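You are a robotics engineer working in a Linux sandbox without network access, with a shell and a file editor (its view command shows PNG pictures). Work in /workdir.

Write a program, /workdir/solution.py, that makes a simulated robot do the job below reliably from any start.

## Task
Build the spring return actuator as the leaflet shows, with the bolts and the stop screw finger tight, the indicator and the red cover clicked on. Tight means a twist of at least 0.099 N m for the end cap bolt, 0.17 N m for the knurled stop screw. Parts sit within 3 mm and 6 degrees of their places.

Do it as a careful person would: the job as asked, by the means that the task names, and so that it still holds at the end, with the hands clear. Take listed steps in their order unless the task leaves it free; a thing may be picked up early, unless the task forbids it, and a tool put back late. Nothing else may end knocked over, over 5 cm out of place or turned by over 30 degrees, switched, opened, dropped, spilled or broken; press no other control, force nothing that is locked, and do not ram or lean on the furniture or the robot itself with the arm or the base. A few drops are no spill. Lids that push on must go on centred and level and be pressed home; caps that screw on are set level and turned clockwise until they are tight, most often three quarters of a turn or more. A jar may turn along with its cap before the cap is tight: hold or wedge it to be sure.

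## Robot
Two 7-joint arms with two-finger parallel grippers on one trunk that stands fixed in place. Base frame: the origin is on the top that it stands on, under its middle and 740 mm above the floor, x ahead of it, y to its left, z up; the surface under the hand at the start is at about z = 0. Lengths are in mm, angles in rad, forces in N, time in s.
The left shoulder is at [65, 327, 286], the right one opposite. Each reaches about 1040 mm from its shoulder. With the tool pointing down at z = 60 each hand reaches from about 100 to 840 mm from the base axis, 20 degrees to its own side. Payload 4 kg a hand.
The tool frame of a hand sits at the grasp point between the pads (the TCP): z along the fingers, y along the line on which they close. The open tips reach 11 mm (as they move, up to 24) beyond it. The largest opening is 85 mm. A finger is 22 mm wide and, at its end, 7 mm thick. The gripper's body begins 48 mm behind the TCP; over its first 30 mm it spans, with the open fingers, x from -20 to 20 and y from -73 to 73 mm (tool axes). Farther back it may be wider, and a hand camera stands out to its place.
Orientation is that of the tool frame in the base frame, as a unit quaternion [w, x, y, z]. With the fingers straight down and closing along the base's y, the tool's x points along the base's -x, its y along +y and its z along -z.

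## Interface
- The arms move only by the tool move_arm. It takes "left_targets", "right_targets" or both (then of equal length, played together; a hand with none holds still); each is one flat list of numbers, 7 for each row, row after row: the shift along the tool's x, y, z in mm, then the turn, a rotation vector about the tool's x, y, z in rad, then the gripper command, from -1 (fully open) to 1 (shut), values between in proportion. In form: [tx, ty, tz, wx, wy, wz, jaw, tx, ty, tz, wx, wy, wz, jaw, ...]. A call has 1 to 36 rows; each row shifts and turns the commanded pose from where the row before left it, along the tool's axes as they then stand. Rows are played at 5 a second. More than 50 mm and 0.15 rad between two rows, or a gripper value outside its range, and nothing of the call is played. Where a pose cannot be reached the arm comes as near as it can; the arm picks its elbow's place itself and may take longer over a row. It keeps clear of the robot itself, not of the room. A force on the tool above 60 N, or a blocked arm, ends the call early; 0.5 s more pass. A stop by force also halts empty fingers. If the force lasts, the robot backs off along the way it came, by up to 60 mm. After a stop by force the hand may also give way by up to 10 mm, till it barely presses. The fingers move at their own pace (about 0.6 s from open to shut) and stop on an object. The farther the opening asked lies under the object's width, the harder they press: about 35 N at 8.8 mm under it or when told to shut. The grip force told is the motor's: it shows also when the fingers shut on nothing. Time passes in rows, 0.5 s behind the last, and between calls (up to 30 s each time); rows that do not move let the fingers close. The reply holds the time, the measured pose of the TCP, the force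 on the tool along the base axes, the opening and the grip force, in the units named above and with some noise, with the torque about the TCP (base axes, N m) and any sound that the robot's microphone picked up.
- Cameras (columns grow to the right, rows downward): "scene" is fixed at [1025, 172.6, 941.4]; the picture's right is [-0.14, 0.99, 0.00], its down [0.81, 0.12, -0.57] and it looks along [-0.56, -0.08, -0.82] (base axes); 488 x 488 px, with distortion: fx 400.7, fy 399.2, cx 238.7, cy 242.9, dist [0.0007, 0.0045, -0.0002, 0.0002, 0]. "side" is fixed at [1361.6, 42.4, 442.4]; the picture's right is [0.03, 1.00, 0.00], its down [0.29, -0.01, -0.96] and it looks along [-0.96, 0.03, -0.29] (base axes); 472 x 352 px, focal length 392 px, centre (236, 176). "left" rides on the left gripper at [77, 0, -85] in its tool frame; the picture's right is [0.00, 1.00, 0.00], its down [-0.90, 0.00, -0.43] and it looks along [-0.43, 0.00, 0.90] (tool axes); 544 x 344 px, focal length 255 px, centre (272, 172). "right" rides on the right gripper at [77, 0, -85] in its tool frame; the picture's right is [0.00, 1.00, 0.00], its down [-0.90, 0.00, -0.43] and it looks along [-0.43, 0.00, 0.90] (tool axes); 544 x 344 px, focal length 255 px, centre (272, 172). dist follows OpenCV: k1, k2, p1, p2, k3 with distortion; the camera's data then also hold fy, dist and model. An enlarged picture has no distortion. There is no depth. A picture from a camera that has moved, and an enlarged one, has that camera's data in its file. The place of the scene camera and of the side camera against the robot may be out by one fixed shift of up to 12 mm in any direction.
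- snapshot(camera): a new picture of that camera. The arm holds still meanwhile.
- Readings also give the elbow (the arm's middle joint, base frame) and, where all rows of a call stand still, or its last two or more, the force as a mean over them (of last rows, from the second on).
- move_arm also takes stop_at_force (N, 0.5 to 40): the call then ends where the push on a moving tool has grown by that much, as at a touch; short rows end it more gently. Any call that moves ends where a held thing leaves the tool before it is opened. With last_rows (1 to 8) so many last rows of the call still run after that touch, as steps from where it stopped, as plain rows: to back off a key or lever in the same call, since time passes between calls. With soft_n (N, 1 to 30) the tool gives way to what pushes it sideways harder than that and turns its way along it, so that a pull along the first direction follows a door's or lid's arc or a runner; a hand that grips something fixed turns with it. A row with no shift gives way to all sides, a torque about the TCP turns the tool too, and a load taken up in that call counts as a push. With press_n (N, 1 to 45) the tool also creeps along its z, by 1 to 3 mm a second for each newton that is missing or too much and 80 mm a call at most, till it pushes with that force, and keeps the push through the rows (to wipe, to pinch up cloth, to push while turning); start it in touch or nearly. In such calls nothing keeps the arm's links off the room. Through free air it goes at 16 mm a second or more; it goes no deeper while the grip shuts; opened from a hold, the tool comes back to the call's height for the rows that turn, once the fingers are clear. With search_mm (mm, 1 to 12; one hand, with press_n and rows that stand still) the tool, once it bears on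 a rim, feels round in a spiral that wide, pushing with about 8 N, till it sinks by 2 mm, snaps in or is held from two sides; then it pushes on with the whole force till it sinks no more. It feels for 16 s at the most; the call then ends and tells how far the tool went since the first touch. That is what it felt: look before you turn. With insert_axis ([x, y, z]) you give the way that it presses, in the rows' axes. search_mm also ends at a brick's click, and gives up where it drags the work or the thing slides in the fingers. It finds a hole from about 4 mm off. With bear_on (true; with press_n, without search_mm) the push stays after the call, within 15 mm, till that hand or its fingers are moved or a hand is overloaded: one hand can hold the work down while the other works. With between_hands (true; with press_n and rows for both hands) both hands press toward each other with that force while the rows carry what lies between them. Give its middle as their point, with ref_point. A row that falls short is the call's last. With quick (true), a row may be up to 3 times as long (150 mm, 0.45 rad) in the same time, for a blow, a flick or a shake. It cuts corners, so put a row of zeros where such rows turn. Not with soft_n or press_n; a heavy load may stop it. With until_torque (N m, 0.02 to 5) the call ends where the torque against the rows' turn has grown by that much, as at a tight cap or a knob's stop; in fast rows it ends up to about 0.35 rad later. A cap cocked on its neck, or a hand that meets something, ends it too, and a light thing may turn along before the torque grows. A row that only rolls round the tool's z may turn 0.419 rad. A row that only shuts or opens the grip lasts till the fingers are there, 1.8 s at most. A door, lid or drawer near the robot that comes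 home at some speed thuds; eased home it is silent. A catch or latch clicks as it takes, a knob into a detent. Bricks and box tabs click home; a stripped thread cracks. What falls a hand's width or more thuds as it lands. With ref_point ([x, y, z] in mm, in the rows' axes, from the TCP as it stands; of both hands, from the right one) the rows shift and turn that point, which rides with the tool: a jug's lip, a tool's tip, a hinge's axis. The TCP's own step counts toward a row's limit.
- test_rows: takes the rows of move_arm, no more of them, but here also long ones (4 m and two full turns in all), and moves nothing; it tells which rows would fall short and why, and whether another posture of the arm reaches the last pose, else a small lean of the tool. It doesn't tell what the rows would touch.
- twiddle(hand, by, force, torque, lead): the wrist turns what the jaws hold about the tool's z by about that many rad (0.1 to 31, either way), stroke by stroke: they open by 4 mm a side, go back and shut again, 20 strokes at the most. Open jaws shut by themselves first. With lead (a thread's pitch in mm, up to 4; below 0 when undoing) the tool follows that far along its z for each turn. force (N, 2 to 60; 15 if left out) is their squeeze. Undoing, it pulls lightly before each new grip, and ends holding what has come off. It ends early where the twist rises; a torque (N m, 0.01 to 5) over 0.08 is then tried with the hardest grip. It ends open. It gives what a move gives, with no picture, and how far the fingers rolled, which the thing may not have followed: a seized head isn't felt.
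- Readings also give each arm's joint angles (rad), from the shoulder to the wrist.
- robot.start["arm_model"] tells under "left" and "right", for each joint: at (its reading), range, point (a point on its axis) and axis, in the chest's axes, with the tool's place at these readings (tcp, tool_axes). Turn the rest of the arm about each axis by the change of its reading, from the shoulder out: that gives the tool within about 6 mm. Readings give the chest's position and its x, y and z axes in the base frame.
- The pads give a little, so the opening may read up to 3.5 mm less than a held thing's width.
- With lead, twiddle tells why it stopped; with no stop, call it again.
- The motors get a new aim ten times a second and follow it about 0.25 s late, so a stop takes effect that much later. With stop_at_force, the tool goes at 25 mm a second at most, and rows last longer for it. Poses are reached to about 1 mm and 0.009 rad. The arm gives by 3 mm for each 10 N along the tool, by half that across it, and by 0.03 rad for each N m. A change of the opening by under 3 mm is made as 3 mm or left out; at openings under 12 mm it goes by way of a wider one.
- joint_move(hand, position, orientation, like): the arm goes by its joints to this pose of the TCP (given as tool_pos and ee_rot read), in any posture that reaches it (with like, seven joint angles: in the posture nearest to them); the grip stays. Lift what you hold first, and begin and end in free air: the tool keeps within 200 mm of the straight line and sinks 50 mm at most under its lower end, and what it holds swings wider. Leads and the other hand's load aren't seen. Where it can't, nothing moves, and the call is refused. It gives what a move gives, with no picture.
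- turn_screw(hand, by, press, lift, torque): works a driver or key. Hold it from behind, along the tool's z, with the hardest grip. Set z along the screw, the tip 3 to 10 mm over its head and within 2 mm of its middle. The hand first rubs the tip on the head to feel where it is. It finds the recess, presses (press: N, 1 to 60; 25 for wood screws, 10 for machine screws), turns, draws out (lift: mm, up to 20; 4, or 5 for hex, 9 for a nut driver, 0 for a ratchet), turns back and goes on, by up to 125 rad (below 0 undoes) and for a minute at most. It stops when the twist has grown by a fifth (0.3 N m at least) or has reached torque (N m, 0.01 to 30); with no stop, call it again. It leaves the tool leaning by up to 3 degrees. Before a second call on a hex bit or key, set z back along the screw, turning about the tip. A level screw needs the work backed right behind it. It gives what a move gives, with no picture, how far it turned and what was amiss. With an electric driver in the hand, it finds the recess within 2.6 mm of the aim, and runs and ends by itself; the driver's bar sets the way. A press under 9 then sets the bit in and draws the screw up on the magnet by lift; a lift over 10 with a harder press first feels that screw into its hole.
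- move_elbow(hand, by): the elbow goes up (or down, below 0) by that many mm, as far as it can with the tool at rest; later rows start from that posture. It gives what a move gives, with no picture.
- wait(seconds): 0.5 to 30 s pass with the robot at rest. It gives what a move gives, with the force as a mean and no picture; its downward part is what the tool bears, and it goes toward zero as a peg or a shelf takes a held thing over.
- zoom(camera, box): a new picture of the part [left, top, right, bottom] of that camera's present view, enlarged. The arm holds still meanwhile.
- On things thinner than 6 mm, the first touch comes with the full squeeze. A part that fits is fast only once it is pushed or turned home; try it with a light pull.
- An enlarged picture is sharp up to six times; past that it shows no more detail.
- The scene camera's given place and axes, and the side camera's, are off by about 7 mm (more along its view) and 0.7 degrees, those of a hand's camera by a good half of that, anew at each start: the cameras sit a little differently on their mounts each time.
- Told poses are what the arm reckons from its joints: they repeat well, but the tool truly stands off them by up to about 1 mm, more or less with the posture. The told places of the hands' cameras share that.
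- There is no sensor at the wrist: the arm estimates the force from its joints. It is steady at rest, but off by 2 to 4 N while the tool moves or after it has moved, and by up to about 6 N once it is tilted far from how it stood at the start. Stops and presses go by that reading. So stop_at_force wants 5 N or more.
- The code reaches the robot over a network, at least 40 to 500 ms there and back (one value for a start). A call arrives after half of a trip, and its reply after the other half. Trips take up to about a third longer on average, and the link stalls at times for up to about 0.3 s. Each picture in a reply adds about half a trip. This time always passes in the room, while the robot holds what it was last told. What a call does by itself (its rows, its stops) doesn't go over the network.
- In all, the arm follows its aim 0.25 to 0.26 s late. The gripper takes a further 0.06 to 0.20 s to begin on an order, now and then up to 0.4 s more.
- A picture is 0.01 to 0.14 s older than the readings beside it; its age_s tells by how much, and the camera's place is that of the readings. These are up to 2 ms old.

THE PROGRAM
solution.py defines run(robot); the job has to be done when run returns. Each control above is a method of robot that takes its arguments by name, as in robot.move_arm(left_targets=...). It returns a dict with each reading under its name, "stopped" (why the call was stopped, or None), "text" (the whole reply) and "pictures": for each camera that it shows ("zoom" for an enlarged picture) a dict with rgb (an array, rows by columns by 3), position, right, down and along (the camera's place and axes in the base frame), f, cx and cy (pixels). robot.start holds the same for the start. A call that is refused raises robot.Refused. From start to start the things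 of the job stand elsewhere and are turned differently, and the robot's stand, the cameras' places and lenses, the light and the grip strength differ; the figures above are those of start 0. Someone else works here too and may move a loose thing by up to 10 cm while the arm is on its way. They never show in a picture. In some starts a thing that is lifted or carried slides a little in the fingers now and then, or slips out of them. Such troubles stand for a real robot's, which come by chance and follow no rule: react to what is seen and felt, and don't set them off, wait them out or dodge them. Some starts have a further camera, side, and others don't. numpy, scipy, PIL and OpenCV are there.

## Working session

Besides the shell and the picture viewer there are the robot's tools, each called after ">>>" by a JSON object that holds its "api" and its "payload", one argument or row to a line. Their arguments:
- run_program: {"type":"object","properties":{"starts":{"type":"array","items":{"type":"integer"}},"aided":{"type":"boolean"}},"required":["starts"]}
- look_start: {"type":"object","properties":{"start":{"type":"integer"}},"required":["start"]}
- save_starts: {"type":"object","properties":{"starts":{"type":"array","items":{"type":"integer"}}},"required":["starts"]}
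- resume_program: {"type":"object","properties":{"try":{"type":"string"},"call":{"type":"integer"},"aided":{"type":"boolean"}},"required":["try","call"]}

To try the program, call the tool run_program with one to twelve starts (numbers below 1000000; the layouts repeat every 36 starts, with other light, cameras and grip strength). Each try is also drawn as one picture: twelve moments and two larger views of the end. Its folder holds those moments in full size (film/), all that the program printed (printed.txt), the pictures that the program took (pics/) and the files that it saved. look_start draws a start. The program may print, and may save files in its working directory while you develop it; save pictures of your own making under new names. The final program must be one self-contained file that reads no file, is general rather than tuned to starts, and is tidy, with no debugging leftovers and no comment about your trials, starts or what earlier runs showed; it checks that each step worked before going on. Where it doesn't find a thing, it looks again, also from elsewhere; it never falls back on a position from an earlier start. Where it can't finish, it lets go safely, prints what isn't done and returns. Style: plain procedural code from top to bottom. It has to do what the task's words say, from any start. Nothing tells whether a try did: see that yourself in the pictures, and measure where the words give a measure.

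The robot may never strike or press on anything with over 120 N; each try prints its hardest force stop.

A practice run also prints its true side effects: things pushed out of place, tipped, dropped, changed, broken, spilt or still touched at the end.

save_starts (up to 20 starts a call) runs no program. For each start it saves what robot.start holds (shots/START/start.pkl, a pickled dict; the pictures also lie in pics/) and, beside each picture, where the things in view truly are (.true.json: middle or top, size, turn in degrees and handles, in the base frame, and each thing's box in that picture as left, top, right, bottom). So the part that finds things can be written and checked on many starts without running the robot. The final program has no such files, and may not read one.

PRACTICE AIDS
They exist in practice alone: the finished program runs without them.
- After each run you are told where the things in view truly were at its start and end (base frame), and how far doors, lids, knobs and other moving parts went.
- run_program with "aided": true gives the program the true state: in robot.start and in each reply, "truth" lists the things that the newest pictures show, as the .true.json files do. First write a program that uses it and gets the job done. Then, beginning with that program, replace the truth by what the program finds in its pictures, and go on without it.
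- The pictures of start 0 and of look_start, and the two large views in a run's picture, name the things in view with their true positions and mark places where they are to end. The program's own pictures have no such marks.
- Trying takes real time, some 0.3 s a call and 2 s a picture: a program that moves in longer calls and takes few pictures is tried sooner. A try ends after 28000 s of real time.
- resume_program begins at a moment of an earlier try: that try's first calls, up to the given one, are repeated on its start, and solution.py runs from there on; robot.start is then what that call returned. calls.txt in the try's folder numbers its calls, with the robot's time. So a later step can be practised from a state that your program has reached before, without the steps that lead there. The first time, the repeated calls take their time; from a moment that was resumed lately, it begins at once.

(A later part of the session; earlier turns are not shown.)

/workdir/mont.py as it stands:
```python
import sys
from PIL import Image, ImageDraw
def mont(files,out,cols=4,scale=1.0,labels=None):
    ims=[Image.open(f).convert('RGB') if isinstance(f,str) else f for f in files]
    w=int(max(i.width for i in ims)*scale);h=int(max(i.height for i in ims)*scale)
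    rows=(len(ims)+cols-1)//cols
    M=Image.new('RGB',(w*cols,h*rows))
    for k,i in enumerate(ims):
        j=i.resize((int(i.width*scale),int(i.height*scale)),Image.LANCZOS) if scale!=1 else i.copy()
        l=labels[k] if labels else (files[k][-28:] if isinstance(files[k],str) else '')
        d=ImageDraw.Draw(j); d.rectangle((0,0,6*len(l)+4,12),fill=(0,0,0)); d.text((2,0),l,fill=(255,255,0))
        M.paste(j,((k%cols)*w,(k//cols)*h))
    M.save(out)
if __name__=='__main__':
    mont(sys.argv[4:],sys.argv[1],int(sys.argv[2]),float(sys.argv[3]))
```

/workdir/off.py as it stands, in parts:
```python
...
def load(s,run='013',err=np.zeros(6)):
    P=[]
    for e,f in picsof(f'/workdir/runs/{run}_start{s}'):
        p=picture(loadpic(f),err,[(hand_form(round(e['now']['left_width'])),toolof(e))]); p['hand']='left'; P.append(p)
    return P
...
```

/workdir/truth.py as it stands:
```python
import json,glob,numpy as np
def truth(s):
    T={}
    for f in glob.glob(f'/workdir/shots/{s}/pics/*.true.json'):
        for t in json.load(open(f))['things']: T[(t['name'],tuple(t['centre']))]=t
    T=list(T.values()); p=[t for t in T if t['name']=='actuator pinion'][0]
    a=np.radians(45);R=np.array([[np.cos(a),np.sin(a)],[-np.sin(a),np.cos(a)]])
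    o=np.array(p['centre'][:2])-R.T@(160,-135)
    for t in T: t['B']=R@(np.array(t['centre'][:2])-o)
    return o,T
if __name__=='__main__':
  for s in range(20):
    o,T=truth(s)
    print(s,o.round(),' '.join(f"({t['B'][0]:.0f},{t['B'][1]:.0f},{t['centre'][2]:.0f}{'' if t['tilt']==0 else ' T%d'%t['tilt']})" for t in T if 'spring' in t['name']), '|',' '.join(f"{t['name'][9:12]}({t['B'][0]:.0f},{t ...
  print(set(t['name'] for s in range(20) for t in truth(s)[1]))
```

View /workdir/start0/pics/000_scene.png

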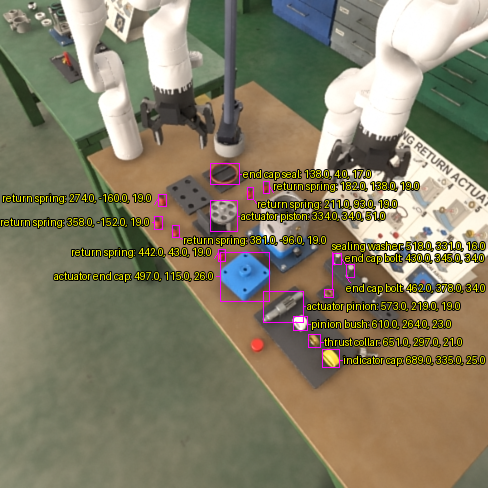

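View /workdir/v/d9.png

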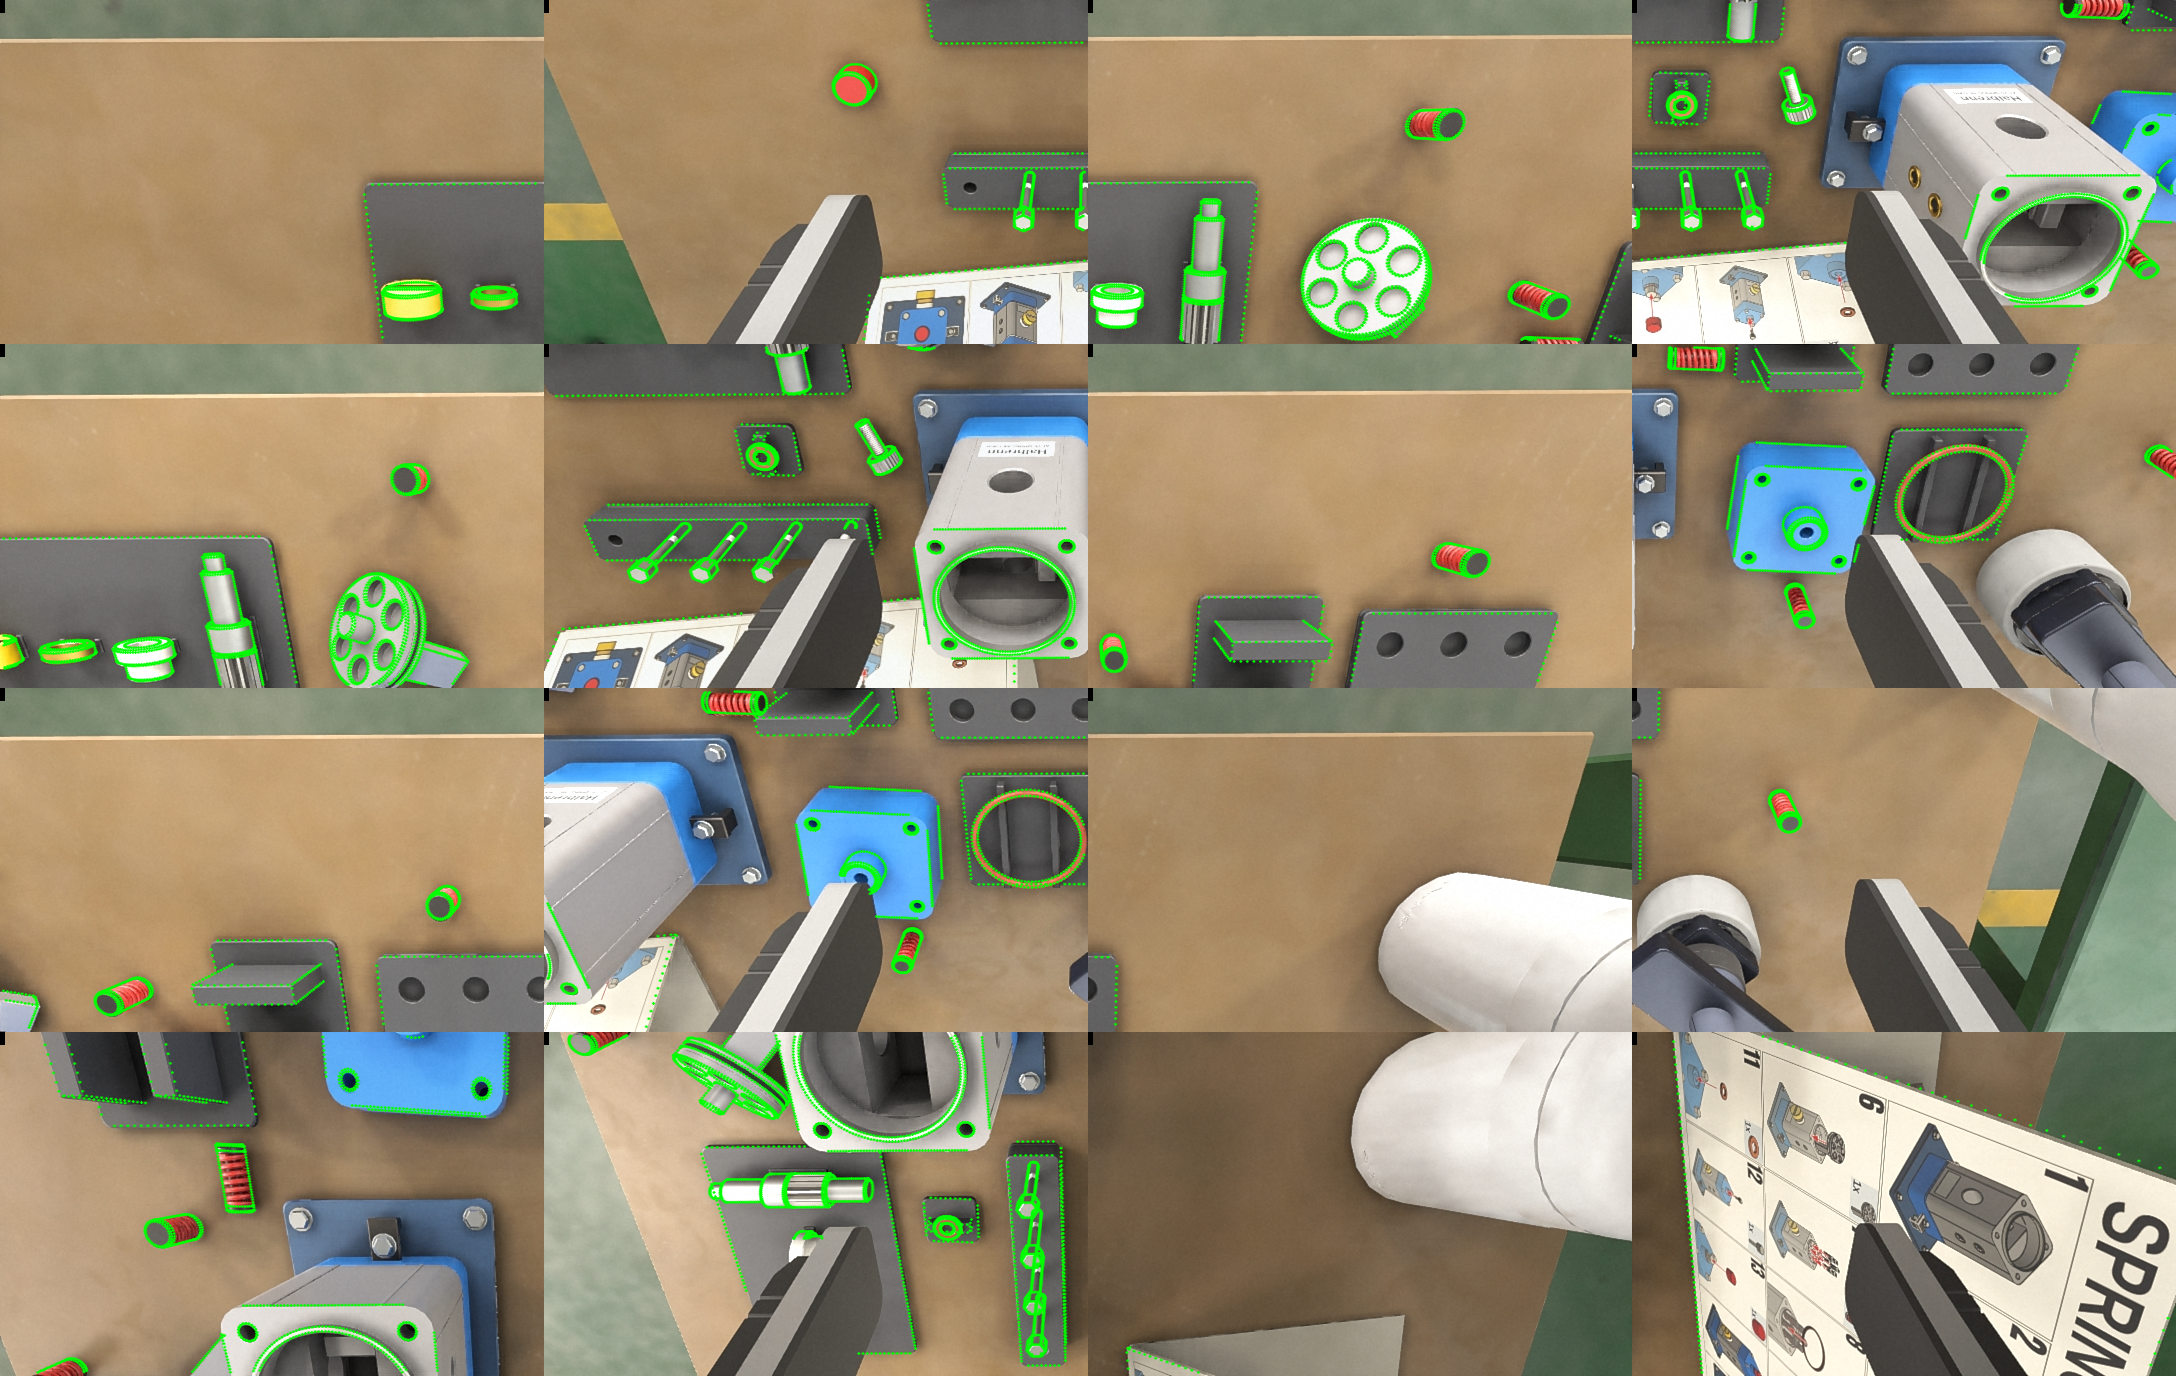

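```bash
cd /workdir && python3 truth.py; ls runs; cat runs/012*/printed.txt | tail -50
```

```text
0 [364. 201.] (-254,-245,19) (-174,84,19) (-185,32,19) (-199,-222,19) (-57,-167,19) (-319,-192,19) | pis(-140,-97,51 y29 T0) end(33,-155,26 y-83 T0)
1 [364. 131.] (-80,-226,19) (-208,122,19) (-234,-164,19) (-116,-245,19) (-131,-29,19) (-144,36,19) | pis(38,-138,18 y-218 T45) end(-109,170,26 y-208 T0)
2 [364. 201.] (-421,-168,19) (-393,-43,19) (-112,-245,19) (-42,-159,19) (-85,153,19) (63,-75,19) | pis(-132,-90,50 y108 T8) end(-184,132,26 y-191 T0)
3 [399. 166.] (-72,-76,19) (-219,-52,19) (-1,-136,19) (-288,-199,19) (62,-192,19) (-162,-117,25) | pis(-37,202,18 y18 T45) end(-143,-20,26 y0 T0)
4 [364. 131.] (-180,-8,19) (-449,-21,19) (-53,-114,19) (-145,49,19) (-45,-184,19) (94,-204,19) | pis(-382,-209,18 y17 T45) end(-84,144,26 y-59 T0)
5 [364. 201.] (-175,90,19) (-9,-158,19) (-249,-53,19) (-260,-190,19) (-299,-172,19) (-218,3,19) | pis(-123,-203,18 y-10 T45) end(-86,162,26 y-99 T0)
6 [364. 131.] (-425,38,19) (-387,24,19) (-175,-230,19) (-474,-56,19) (-132,61,19) (-190,-4,19) | pis(-129,146,18 y40 T45) end(-46,-170,26 y-222 T0)
7 [364. 131.] (-53,-238,19) (-138,62,19) (-115,-41,19) (-256,-50,19) (-382,-8,19) (-207,54,19) | pis(-253,-228,18 y123 T45) end(-6,171,26 y-168 T0)
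8 [364. 201.] (-250,-210,19) (-172,-112,25) (-172,51,19) (-259,117,19) (-58,-102,19) (-168,-13,19) | pis(-488,-21,18 y-65 T45) end(-5,-198,26 y-203 T0)
9 [364. 201.] (-66,-131,19) (-94,-92,8 T90) (-283,-191,19) (31,-238,19) (-462,-6,19) (-191,131,19) | pis(50,-140,18 y-216 T45) end(-177,31,26 y-3 T0)
10 [364. 130.] (-176,69,19) (-90,-25,19) (-442,-91,19) (-436,-192,19) (-179,-184,19) (-375,-230,19) | pis(-289,-99,28 y-17 T45) end(-23,168,26 y-25 T0)
11 [364. 201.] (7,-106,19) (-161,96,19) (-415,-21,19) (-322,-200,19) (-206,183,19) (-64,-134,19) | pis(-172,5,18 y-67 T45) end(-37,164,26 y-22 T0)
12 [364. 201.] (-411,7,19) (-276,-222,19) (-209,91,19) (-148,-37,19) (-251,-49,19) (26,79,19) | pis(-198,-175,29 y-67 T66) end(-56,-119,26 y-103 T0)
13 [364. 131.] (-87,-177,19) (33,-173,19) (-46,-151,19) (-400,-118,19) (-188,-217,19) (-402,-83,19) | pis(-184,-61,46 y123 T9) end(-64,170,26 y-73 T0)
14 [364. 130.] (-407,-170,19) (65,-182,19) (13,-127,19) (-66,-177,19) (-66,79,19) (-451,-90,19) | pis(-180,-228,18 y-89 T45) end(-172,93,26 y68 T0)
15 [364. 131.] (-223,-252,19) (-293,-182,19) (-198,96,19) (-412,23,19) (-423,-31,19) (-52,74,19) | pis(-132,-51,18 y-23 T45) end(-74,-219,26 y-178 T0)
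16 [364. 201.] (-112,93,19) (-74,-151,19) (-213,-33,19) (-56,-73,19) (-148,126,19) (-129,-213,19) | pis(14,-170,18 y-3 T45) end(-330,-212,26 y-5 T0)
17 [364. 131.] (-153,170,19) (-341,-240,19) (-141,70,19) (-102,-162,8 T90) (-166,-3,19) (-227,-209,19) | pis(-7,127,18 y119 T45) end(40,-124,26 y-7 T0)
18 [364. 201.] (-72,-134,19) (-420,-59,19) (-445,-193,19) (-253,-213,19) (-90,-177,19) (-13,-93,19) | pis(-185,-71,47 y71 T11) end(21,-181,26 y-81 T0)
19 [399. 166.] (-324,-197,19) (-13,-174,19) (-448,-83,19) (-83,-137,19) (-110,125,19) (-171,125,19) | pis(56,-127,29 y-47 T66) end(-169,42,26 y-95 T0)
{'pinion bush', 'actuator end cap', 'thrust collar', 'actuator pinion', 'sealing washer', 'actuator piston', 'indicator cap', 'end cap seal', 'end cap bolt', 'return spring'}
002_start0
003_start0
004_start0
005_start0
006_start0
007_start0
008_start0
009_start0
010_start0
011_start0
012_start0
013_start1
013_start11
013_start12
013_start17
013_start19
013_start2
013_start3
013_start8
013_start9
[5] down t=964.0 B=[346.82 -71.55  27.1 ] F=[-1.06 -0.21  1.3 ] w=35.5 None
[7] grip t=965.6 B=[346.96 -71.69  26.6 ] F=[-0.07 -0.64  1.2 ] w=21.1 None
   held [362.35 -59.37 274.  ] z [-0.76 -0.65  0.  ] yaw -47.3 0
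   fit [363.04 -58.78 272.92] z [-0.76 -0.65 -0.  ] yaw -104.0 0.4
[14]   z=235.8 got 235.7 t=981.1 B=[-13.31  -8.54 256.1 ] F=[-1.06 -0.92 -0.2 ] w=21.1 None
[15]   z=230.7 got 231.4 t=982.2 B=[-13.66  -8.05 251.8 ] F=[-1.98 -0.57  2.1 ] w=21.1 None
[16]   z=225.5 got 226.2 t=983.3 B=[-13.66  -8.05 246.6 ] F=[-1.7   0.71  3.  ] w=21.1 None
[17]   z=220.3 got 219.9 t=984.5 B=[-13.73  -7.83 240.3 ] F=[-2.4  -0.14 -0.2 ] w=21.1 None
[18]   z=215.2 got 216.7 t=985.5 B=[-13.8   -7.48 237.1 ] F=[-5.09  2.69  6.5 ] w=21.1 None
[19]   z=210.0 got 216.5 t=986.9 B=[-13.8   -7.48 236.9 ] F=[-3.68 -0.28  1.4 ] w=21.1 stopped in row 2 (left hand): the force on the tool changed by as much as was asked; the commanded pose now lies on the row's line, as far along as the tool got
    >> stopped in row 2 (left hand): the force on the tool changed by as much as was asked; the commanded pose now lies on the row's line, as far along as the tool got
[21] search t=1004.4 B=[-14.44  -6.56 236.1 ] F=[-17.11   2.83   8.1 ] w=21.1 None
    >> the left tool went since the first touch: [-0.7, 0.3, -1.0]
   now [ -0.37   0.73 215.78] z [ 0.   -0.01  1.  ] yaw -153.4 0
   standing [ -0.44   0.1  216.14] z [ 0.   -0.01  1.  ] yaw -153.4 0.39
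[34] grip t=1016.6 B=[ -0.3   -0.76 243.9 ] F=[-0.21 -0.64 -1.3 ] w=21.1 None
[35] seat t=1017.7 B=[ -0.3   -0.76 243.9 ] F=[ 0.14 -0.71 -1.4 ] w=21.1 stopped in row 1 (left hand): the force on the tool changed by as much as was asked; the commanded pose now lies on the row's line, as far along as the tool got
    >> stopped in row 1 (left hand): the force on the tool changed by as much as was asked; the commanded pose now lies on the row's line, as far along as the tool got
[36] twiddle t=1078.4 B=[ -0.79   0.58 240.4 ] F=[ 0.57 -0.71 -1.2 ] w=31.9 None
    >> fingers rolled: 15.359 | strokes: 6
[38] twiddle t=1148.9 B=[ -0.93  -0.13 235.6 ] F=[-1.41 -0.14 -1.6 ] w=31.9 None
    >> fingers rolled: 15.708 | strokes: 6
[40] twiddle t=1211.9 B=[ -0.51  -0.13 233.7 ] F=[-1.41 -1.27 -1.3 ] w=31.9 None
    >> fingers rolled: 8.465 | strokes: 7
[42] twiddle t=1266.3 B=[ -0.58  -0.06 233.1 ] F=[-0.57  0.28 -1.9 ] w=31.9 the twist at the wrist rose to the torque asked for
    >> fingers rolled: 7.732 | strokes: 5 | stopped: the twist at the wrist rose to the torque asked for
   cover [ 194.95 -244.86   -0.52] z [0. 0. 1.] yaw 0.0 0.72
[52] down t=1276.0 B=[ 195.15 -244.72   30.6 ] F=[-1.48  0.49 -0.4 ] w=42.0 None
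[53] grip t=1277.3 B=[ 195.15 -244.86   30.9 ] F=[-1.56  0.28 -0.2 ] w=27.6 None
[58]   z=222.8 got 222.6 t=1285.0 B=[  0.62  -0.55 254.  ] F=[-0.49  0.21 -1.3 ] w=27.6 None
[59]   z=217.6 got 219.9 t=1286.1 B=[  0.76  -1.4  251.3 ] F=[-1.2   0.78  4.2 ] w=27.6 None
[60]   z=212.4 got 218.9 t=1287.2 B=[  0.98  -2.32 250.3 ] F=[-2.47  1.91 12.7 ] w=27.6 None
[61]   z=207.2 got 217.1 t=1288.2 B=[  1.54  -2.88 248.5 ] F=[-1.13  1.98 19.5 ] w=28.1 None
[62]   z=202.0 got 214.9 t=1289.3 B=[  1.61  -3.52 246.3 ] F=[-0.92  1.77 24.8 ] w=28.3 None
[64] press t=1293.2 B=[ -1.07  -1.12 229.9 ] F=[ 0.28 -0.71 -1.2 ] w=27.1 stopped in row 4 (left hand): it sank and bears again, or is held from two sides; the commanded pose is now the measured one
    >> the left tool went since the first touch: [-3.5, -0.1, -16.4] | heard: snap | stopped in row 4 (left hand): it sank and bears again, or is held from two sides; the commanded pose is now the measured one
   cover [ -0.25  -0.15 207.22] z [0. 0. 1.] yaw 0.0 0.87
530.3009171485901
```

```bash
cd /workdir && cat runs/008*/printed.txt | cut -c1-200 | head -90; grep -n "seal\|cap\|piston" runs/010*/printed.txt runs/009*/printed.txt | cut -c1-220; grep -A14 "^\[.*\] .*twiddle" runs/010*/printed.txt | cut -c1-200 | head -40
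```

```text
[4] pinion down t=16.5 p=[600.6 191.4  33.2] F=[-0.8 -0.6  1.2] w=31.2 q=[0.34 1.1  0.02 0.97 0.13 1.39 0.41] err [-0.17 -0.33 -0.22] [-0.64  1.8  -2.47] 
[5] grip t=17.8 p=[600.5 191.3  33.4] F=[-1.2 -0.5  1.5] w=17.5 q=[0.34 1.1  0.02 0.97 0.13 1.39 0.41]  
34.6
[6] lift t=18.9 p=[600.3 191.9  93.1] F=[-0.4  1.8 -3.9] w=17.5 q=[0.34 1.02 0.02 0.94 0.13 1.49 0.43]  
[8] before t=21.2 p=[473.1  92.2 114.9] F=[ 1.4 -1.6 -4. ] w=17.5 q=[ 0.56  0.83 -0.02  1.28  0.09  1.37  0.18] err [-0.39 -0.53  0.48] [-0.78  1.48 -1.72] 
    -105.6 [   0.27 -105.27   99.78] [-1.34 -2.33 -4.6 ] None
    -96.1 [ -0.65 -96.15 100.08] [-0.57 -0.14 -5.  ] None
    -86.7 [  0.34 -86.25 100.38] [ 0.49 -0.78 -1.7 ] None
    -77.2 [  0.06 -77.06  99.88] [-1.27 -1.56 -2.2 ] None
    -67.8 [  0.13 -67.65 100.08] [-1.84 -1.56 -4.4 ] None
    -58.3 [ -0.3  -57.75 100.08] [-0.78 -2.33 -3.6 ] None
    -48.9 [ -0.16 -48.28 100.08] [-1.48 -0.07 -3.7 ] None
    -39.4 [ -0.3  -38.24  99.88] [ 0.57 -1.84 -4.8 ] None
    -30.0 [ -0.23 -28.55 100.18] [-0.07 -0.92 -4.4 ] None
[21] open t=34.9 p=[412.6 153.5 114.7] F=[-0.4  0.7 -0.8] w=30.0 q=[ 0.51  0.67 -0.02  1.63  0.11  1.18  0.19]  
  push [  0.27 -77.15   0.13] [-0.35 -2.47 -0.6 ] stopped in row 8 (left hand): the force on the tool changed by as much as was asked; the commanded pose now lies on the row's line, as far along as th
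    >> stopped in row 8 (left hand): the force on the tool changed by as much as was asked; the commanded pose now lies on the row's line, as far along as the tool got
[31] bush down t=47.9 p=[622.3 252.2  36.3] F=[-0.6 -0.9 -1.4] w=47.5 q=[0.24 1.11 0.01 0.94 0.17 1.39 0.5 ] err [ 0.1  -0.11  0.77] [-0.64  1.8  -2.47] 
[32] grip t=49.0 p=[622.2 252.4  34.8] F=[-0.4 -0.5 -0.4] w=33.1 q=[0.24 1.11 0.01 0.94 0.17 1.39 0.5 ]  
34.8
[33] lift t=50.0 p=[622.6 252.5  95.5] F=[ 1.  -1.4 -0.8] w=33.1 q=[0.24 1.04 0.01 0.9  0.17 1.5  0.52]  
[35] before t=52.4 p=[441.3 123.4 112.3] F=[ 1.1 -0.1  0.2] w=33.1 q=[ 0.52  0.75 -0.05  1.48  0.11  1.26  0.17] err [-0.59 -0.93 -0.23] [-3.22  0.73 -2.29] 
    -86.4 [  0.13 -86.79 100.47] [-0.35 -1.34  0.4 ] None
    -80.9 [  0.41 -81.   100.07] [ 1.06 -0.49 -0.6 ] None
    -75.3 [  0.34 -75.69  99.37] [ 0.14 -0.99 -0.1 ] None
    -69.8 [ -0.08 -69.61  99.77] [-1.48 -0.21 -1.4 ] None
    -64.2 [ -0.08 -64.1   99.37] [-2.12 -1.13 -0.5 ] None
    -58.6 [ -0.01 -58.93  99.77] [-0.85 -0.85 -1.9 ] None
    -53.1 [ -0.01 -56.81  99.87] [-1.98 -6.51 -4.4 ] None
    -47.5 [ -0.37 -52.92  99.87] [-2.69 -9.33 -1.6 ] None
   press [ -1.15 -48.33 100.57] [-1.77 -1.48 -1.7 ] stopped in row 8 (left hand): it sank and bears again, or is held from two sides; the commanded pose is now the measured one
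    >> the left tool went since the first touch: [-3.7, 2.7, 0.6] | stopped in row 8 (left hand): it sank and bears again, or is held from two sides; the commanded pose is now the measured one
[48] open t=75.7 p=[410.2 154.4 113. ] F=[-0.3 -1.6 -1.5] w=45.1 q=[ 0.5   0.64 -0.05  1.68  0.13  1.12  0.16]  
[53] collar down t=82.1 p=[657.8 289.3  34.3] F=[-0.8 -0.5  1.2] w=45.1 q=[ 0.14  1.12 -0.01  0.9   0.17  1.33  0.58] err [-0.39 -0.57  0.34] [-0.5  -1.07 -1.13] 
[54] grip t=83.9 p=[657.9 289.6  34.7] F=[-0.4 -0.1  0.7] w=29.3 q=[ 0.14  1.12 -0.01  0.91  0.17  1.33  0.58]  
34.9
[55] lift t=85.0 p=[657.9 289.9  93.5] F=[-0.2 -0.1 -1.4] w=29.3 q=[ 0.14  1.05 -0.02  0.86  0.17  1.45  0.6 ]  
[57] before t=87.9 p=[431.6 134.  113.4] F=[ 0.7  0.2 -0.6] w=29.3 q=[ 0.48  0.67 -0.08  1.62  0.12  1.11  0.17] err [-0.32 -0.3   0.14] [-0.5  -1.07 -1.13] 
    -79.4 [  0.2  -79.83 100.84] [-1.2  -1.34 -1.  ] None
    -73.8 [ -0.16 -73.96 100.14] [-0.14 -1.13 -2.3 ] None
    -68.1 [ -0.08 -68.23 100.64] [-1.27 -1.13 -1.9 ] None
    -62.5 [ -0.65 -65.97 100.64] [-0.07 -6.01 -2.2 ] None
   press [  0.13 -61.94 102.04] [-1.48 -1.63 -2.3 ] stopped in row 8 (left hand): it sank and bears again, or is held from two sides; the commanded pose is now the measured one
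    >> the left tool went since the first touch: [-2.3, 3.4, 1.6] | stopped in row 8 (left hand): it sank and bears again, or is held from two sides; the commanded pose is now the measured one
[66] open t=102.5 p=[415.7 150.8 115.3] F=[-0.8 -0.2 -1. ] w=41.3 q=[ 0.43  0.56 -0.1   1.81  0.11  0.93  0.2 ]  
[71] indicator down t=109.8 p=[693.2 331.7  38. ] F=[0.8 1.1 0.5] w=51.1 q=[ 0.05  1.14 -0.01  0.83  0.13  1.31  0.69] err [-0.07  0.54  0.55] [ 0.85 -1.41  0.  ] 
[72] grip t=111.1 p=[692.7 331.6  37.5] F=[ 0.7  0.3 -0.9] w=37.7 q=[ 0.05  1.14 -0.01  0.83  0.13  1.31  0.69]  
34.8
[73] lift t=112.3 p=[693.3 331.5  97.8] F=[-1.3  0.7 -2.3] w=37.7 q=[ 0.05  1.07 -0.01  0.77  0.13  1.43  0.7 ]  
[75] before t=115.4 p=[431.5 134.5 112.4] F=[-0.1 -0.3 -0.4] w=37.7 q=[ 0.47  0.61 -0.07  1.71  0.1   0.99  0.19] err [-0.14 -0.08 -0.35] [-0.22  1.19  0.23] 
    -84.3 [ -0.01 -83.87  99.85] [ 0.42 -0.57 -1.6 ] None
    -79.7 [  0.13 -79.63  99.85] [-0.35 -0.92 -2.  ] None
    -75.0 [ -0.3  -76.37 100.05] [ 0.85 -3.82 -3.1 ] None
   press [ -1.07 -73.33 100.55] [ 0.21 -1.2  -2.9 ] stopped in row 8 (left hand): it sank and bears again, or is held from two sides; the commanded pose is now the measured one
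    >> the left tool went since the first touch: [-2.5, 1.5, 0.5] | heard: snap | stopped in row 8 (left hand): it sank and bears again, or is held from two sides; the commanded pose is now the measur
[83] open t=131.4 p=[420.1 144.8 114.5] F=[-0.5 -1.  -2.1] w=49.7 q=[ 0.42  0.55 -0.09  1.82  0.09  0.88  0.23]  
191.69158291816711
runs/010_start0/printed.txt:1:   seal [-300.35   20.53   16.97] z [0. 0. 1.] yaw 0.0 0.89
runs/010_start0/printed.txt:4:   held seal [  0.94  -0.1  220.51] z [0.04 0.01 1.  ] yaw -0.0 0.62
runs/010_start0/printed.txt:9:   seal [  0.43  -0.02 152.5 ] z [0.   0.01 1.  ] yaw -0.0 0.5
runs/010_start0/printed.txt:10:   end cap [  32.78 -154.67    0.05] z [0. 0. 1.] yaw -83.4 0.7
runs/010_start0/printed.txt:23:   cap [  0.1   -0.48 154.14] z [-0. -0.  1.] yaw -0.1 0.76
runs/009_start0/printed.txt:1:   piston [-140.09  -97.16   76.26] z [0. 0. 1.] yaw 28.9 0.63
runs/009_start0/printed.txt:11:   piston in [  0.43  -0.19 150.69] z [0. 0. 1.] yaw -0.2 0.61
[74] twiddle t=456.5 B=[ 35.34  36.57 222.4 ] F=[ 0.92 -0.35  0.  ] w=19.9 None
    >> fingers rolled: 14.835 | strokes: 6
[-0.12  0.14 -0.4   2.02  0.05  0.99  2.76]
[76] twiddle t=526.4 B=[ 36.33  35.72 218.8 ] F=[-1.27 -0.28 -2.7 ] w=19.9 None
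    >> fingers rolled: 15.708 | strokes: 6
[-0.15  0.16 -0.44  2.01  0.07  0.99  2.74]
[77] twiddle t=577.8 B=[ 35.62  36.01 216.8 ] F=[ 0.78 -1.34 -1.  ] w=19.9 the twist at the wrist rose to the torque asked for
    >> fingers rolled: 8.762 | strokes: 5 | stopped: the twist at the wrist rose to the torque asked for
[-0.04  0.15 -0.3   2.02  0.04  0.99  1.56]
   bolt [194.29  54.51  53.84] z [0. 0. 1.] yaw 0.2 0.55
[85] down t=586.5 B=[193.8   54.46  80.6 ] F=[1.13 0.57 1.2 ] w=26.9 None
[86] grip t=587.8 B=[193.8   54.46  80.5 ] F=[1.34 0.35 1.2 ] w=12.7 None
[90]   z=236.0 got 235.7 t=593.1 B=[-36.22 -36.83 262.4 ] F=[ 1.13 -0.71 -0.5 ] w=12.7 None
[91]   z=229.0 got 228.0 t=594.1 B=[-36.29 -36.61 254.7 ] F=[-0.21 -1.2  -2.  ] w=12.7 None
[92]   z=222.0 got 221.6 t=595.2 B=[-36.22 -36.97 248.3 ] F=[-1.34 -0.07  0.6 ] w=12.7 None
[93]   z=209.3 got 208.2 t=596.7 B=[-36.5  -36.54 234.9 ] F=[ 0.   -0.42  0.  ] w=12.7 None
[94]   z=196.7 got 197.4 t=598.2 B=[-36.71 -36.47 224.1 ] F=[-1.27 -1.56  3.8 ] w=12.7 None
[95]   z=184.0 got 197.4 t=599.4 B=[-36.78 -36.4  224.1 ] F=[-0.85 -1.27  1.2 ] w=12.7 stopped in row 3 (left hand): the force on the tool changed by as much as was asked; the commanded pose now lies 
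    >> stopped in row 3 (left hand): the force on the tool changed by as much as was asked; the commanded pose now lies on the row's line, as far along as the tool got
[97] twiddle t=663.0 B=[-37.35 -35.98 220.7 ] F=[ 1.41  0.   -1.2 ] w=19.9 None
    >> fingers rolled: 16.406 | strokes: 6
[-0.38  0.94 -1.76  1.9   0.92  1.51  3.06]
[99] twiddle t=733.7 B=[-36.71 -35.2  218.5 ] F=[-0.28 -1.84 -2.4 ] w=19.9 None
    >> fingers rolled: 15.708 | strokes: 6
[-0.39  0.96 -1.78  1.91  0.93  1.52  3.06]
[100] twiddle t=771.3 B=[-36.15 -35.48 216.9 ] F=[-0.64  0.35 -2.1 ] w=19.9 the twist at the wrist rose to the torque asked for
    >> fingers rolled: 5.166 | strokes: 4 | stopped: the twist at the wrist rose to the torque asked for
[-0.36  0.48 -1.23  1.91  0.49  1.1   1.56]
540.1999695301056
```

```bash
cd /workdir && rm -f v/a.png; python3 mont.py v/a.png 3 1.0 $(ls shots/{0,3,6,10,14,19}/pics/*scene.png) && ls shots/6/pics; python3 - <<'E'
import json
print(json.load(open('/workdir/shots/6/pics/'+[f for f in __import__('os').listdir('/workdir/shots/6/pics') if f.endswith('scene.true.json')][0]))['things'][:3])
E
```

```text
000_left.json
000_left.png
000_left.true.json
000_right.json
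000_right.png
000_right.true.json
000_scene.json
000_scene.png
000_scene.true.json
000_side.json
000_side.png
000_side.true.json
[{'name': 'actuator pinion', 'centre': [573.0, 149.0, 19.0], 'size': [26.0, 26.0, 122.0], 'yaw': 45.0, 'tilt': 90, 'foot_top_z': [6.0, 32.0], 'box': [211, 305, 250, 342]}, {'name': 'pinion bush', 'centre': [609.0, 194.0, 23.0], 'size': [33.0, 33.0, 22.0], 'yaw': 45.0, 'tilt': 90, 'foot_top_z': [6.0, 39.0], 'box': [243, 329, 259, 344]}, {'name': 'thrust collar', 'centre': [650.0, 227.0, 21.0], 'size': [29.0, 29.0, 8.0], 'yaw': 45.0, 'tilt': 90, 'foot_top_z': [6.0, 35.0], 'box': [261, 345, 273, 358]}]
```

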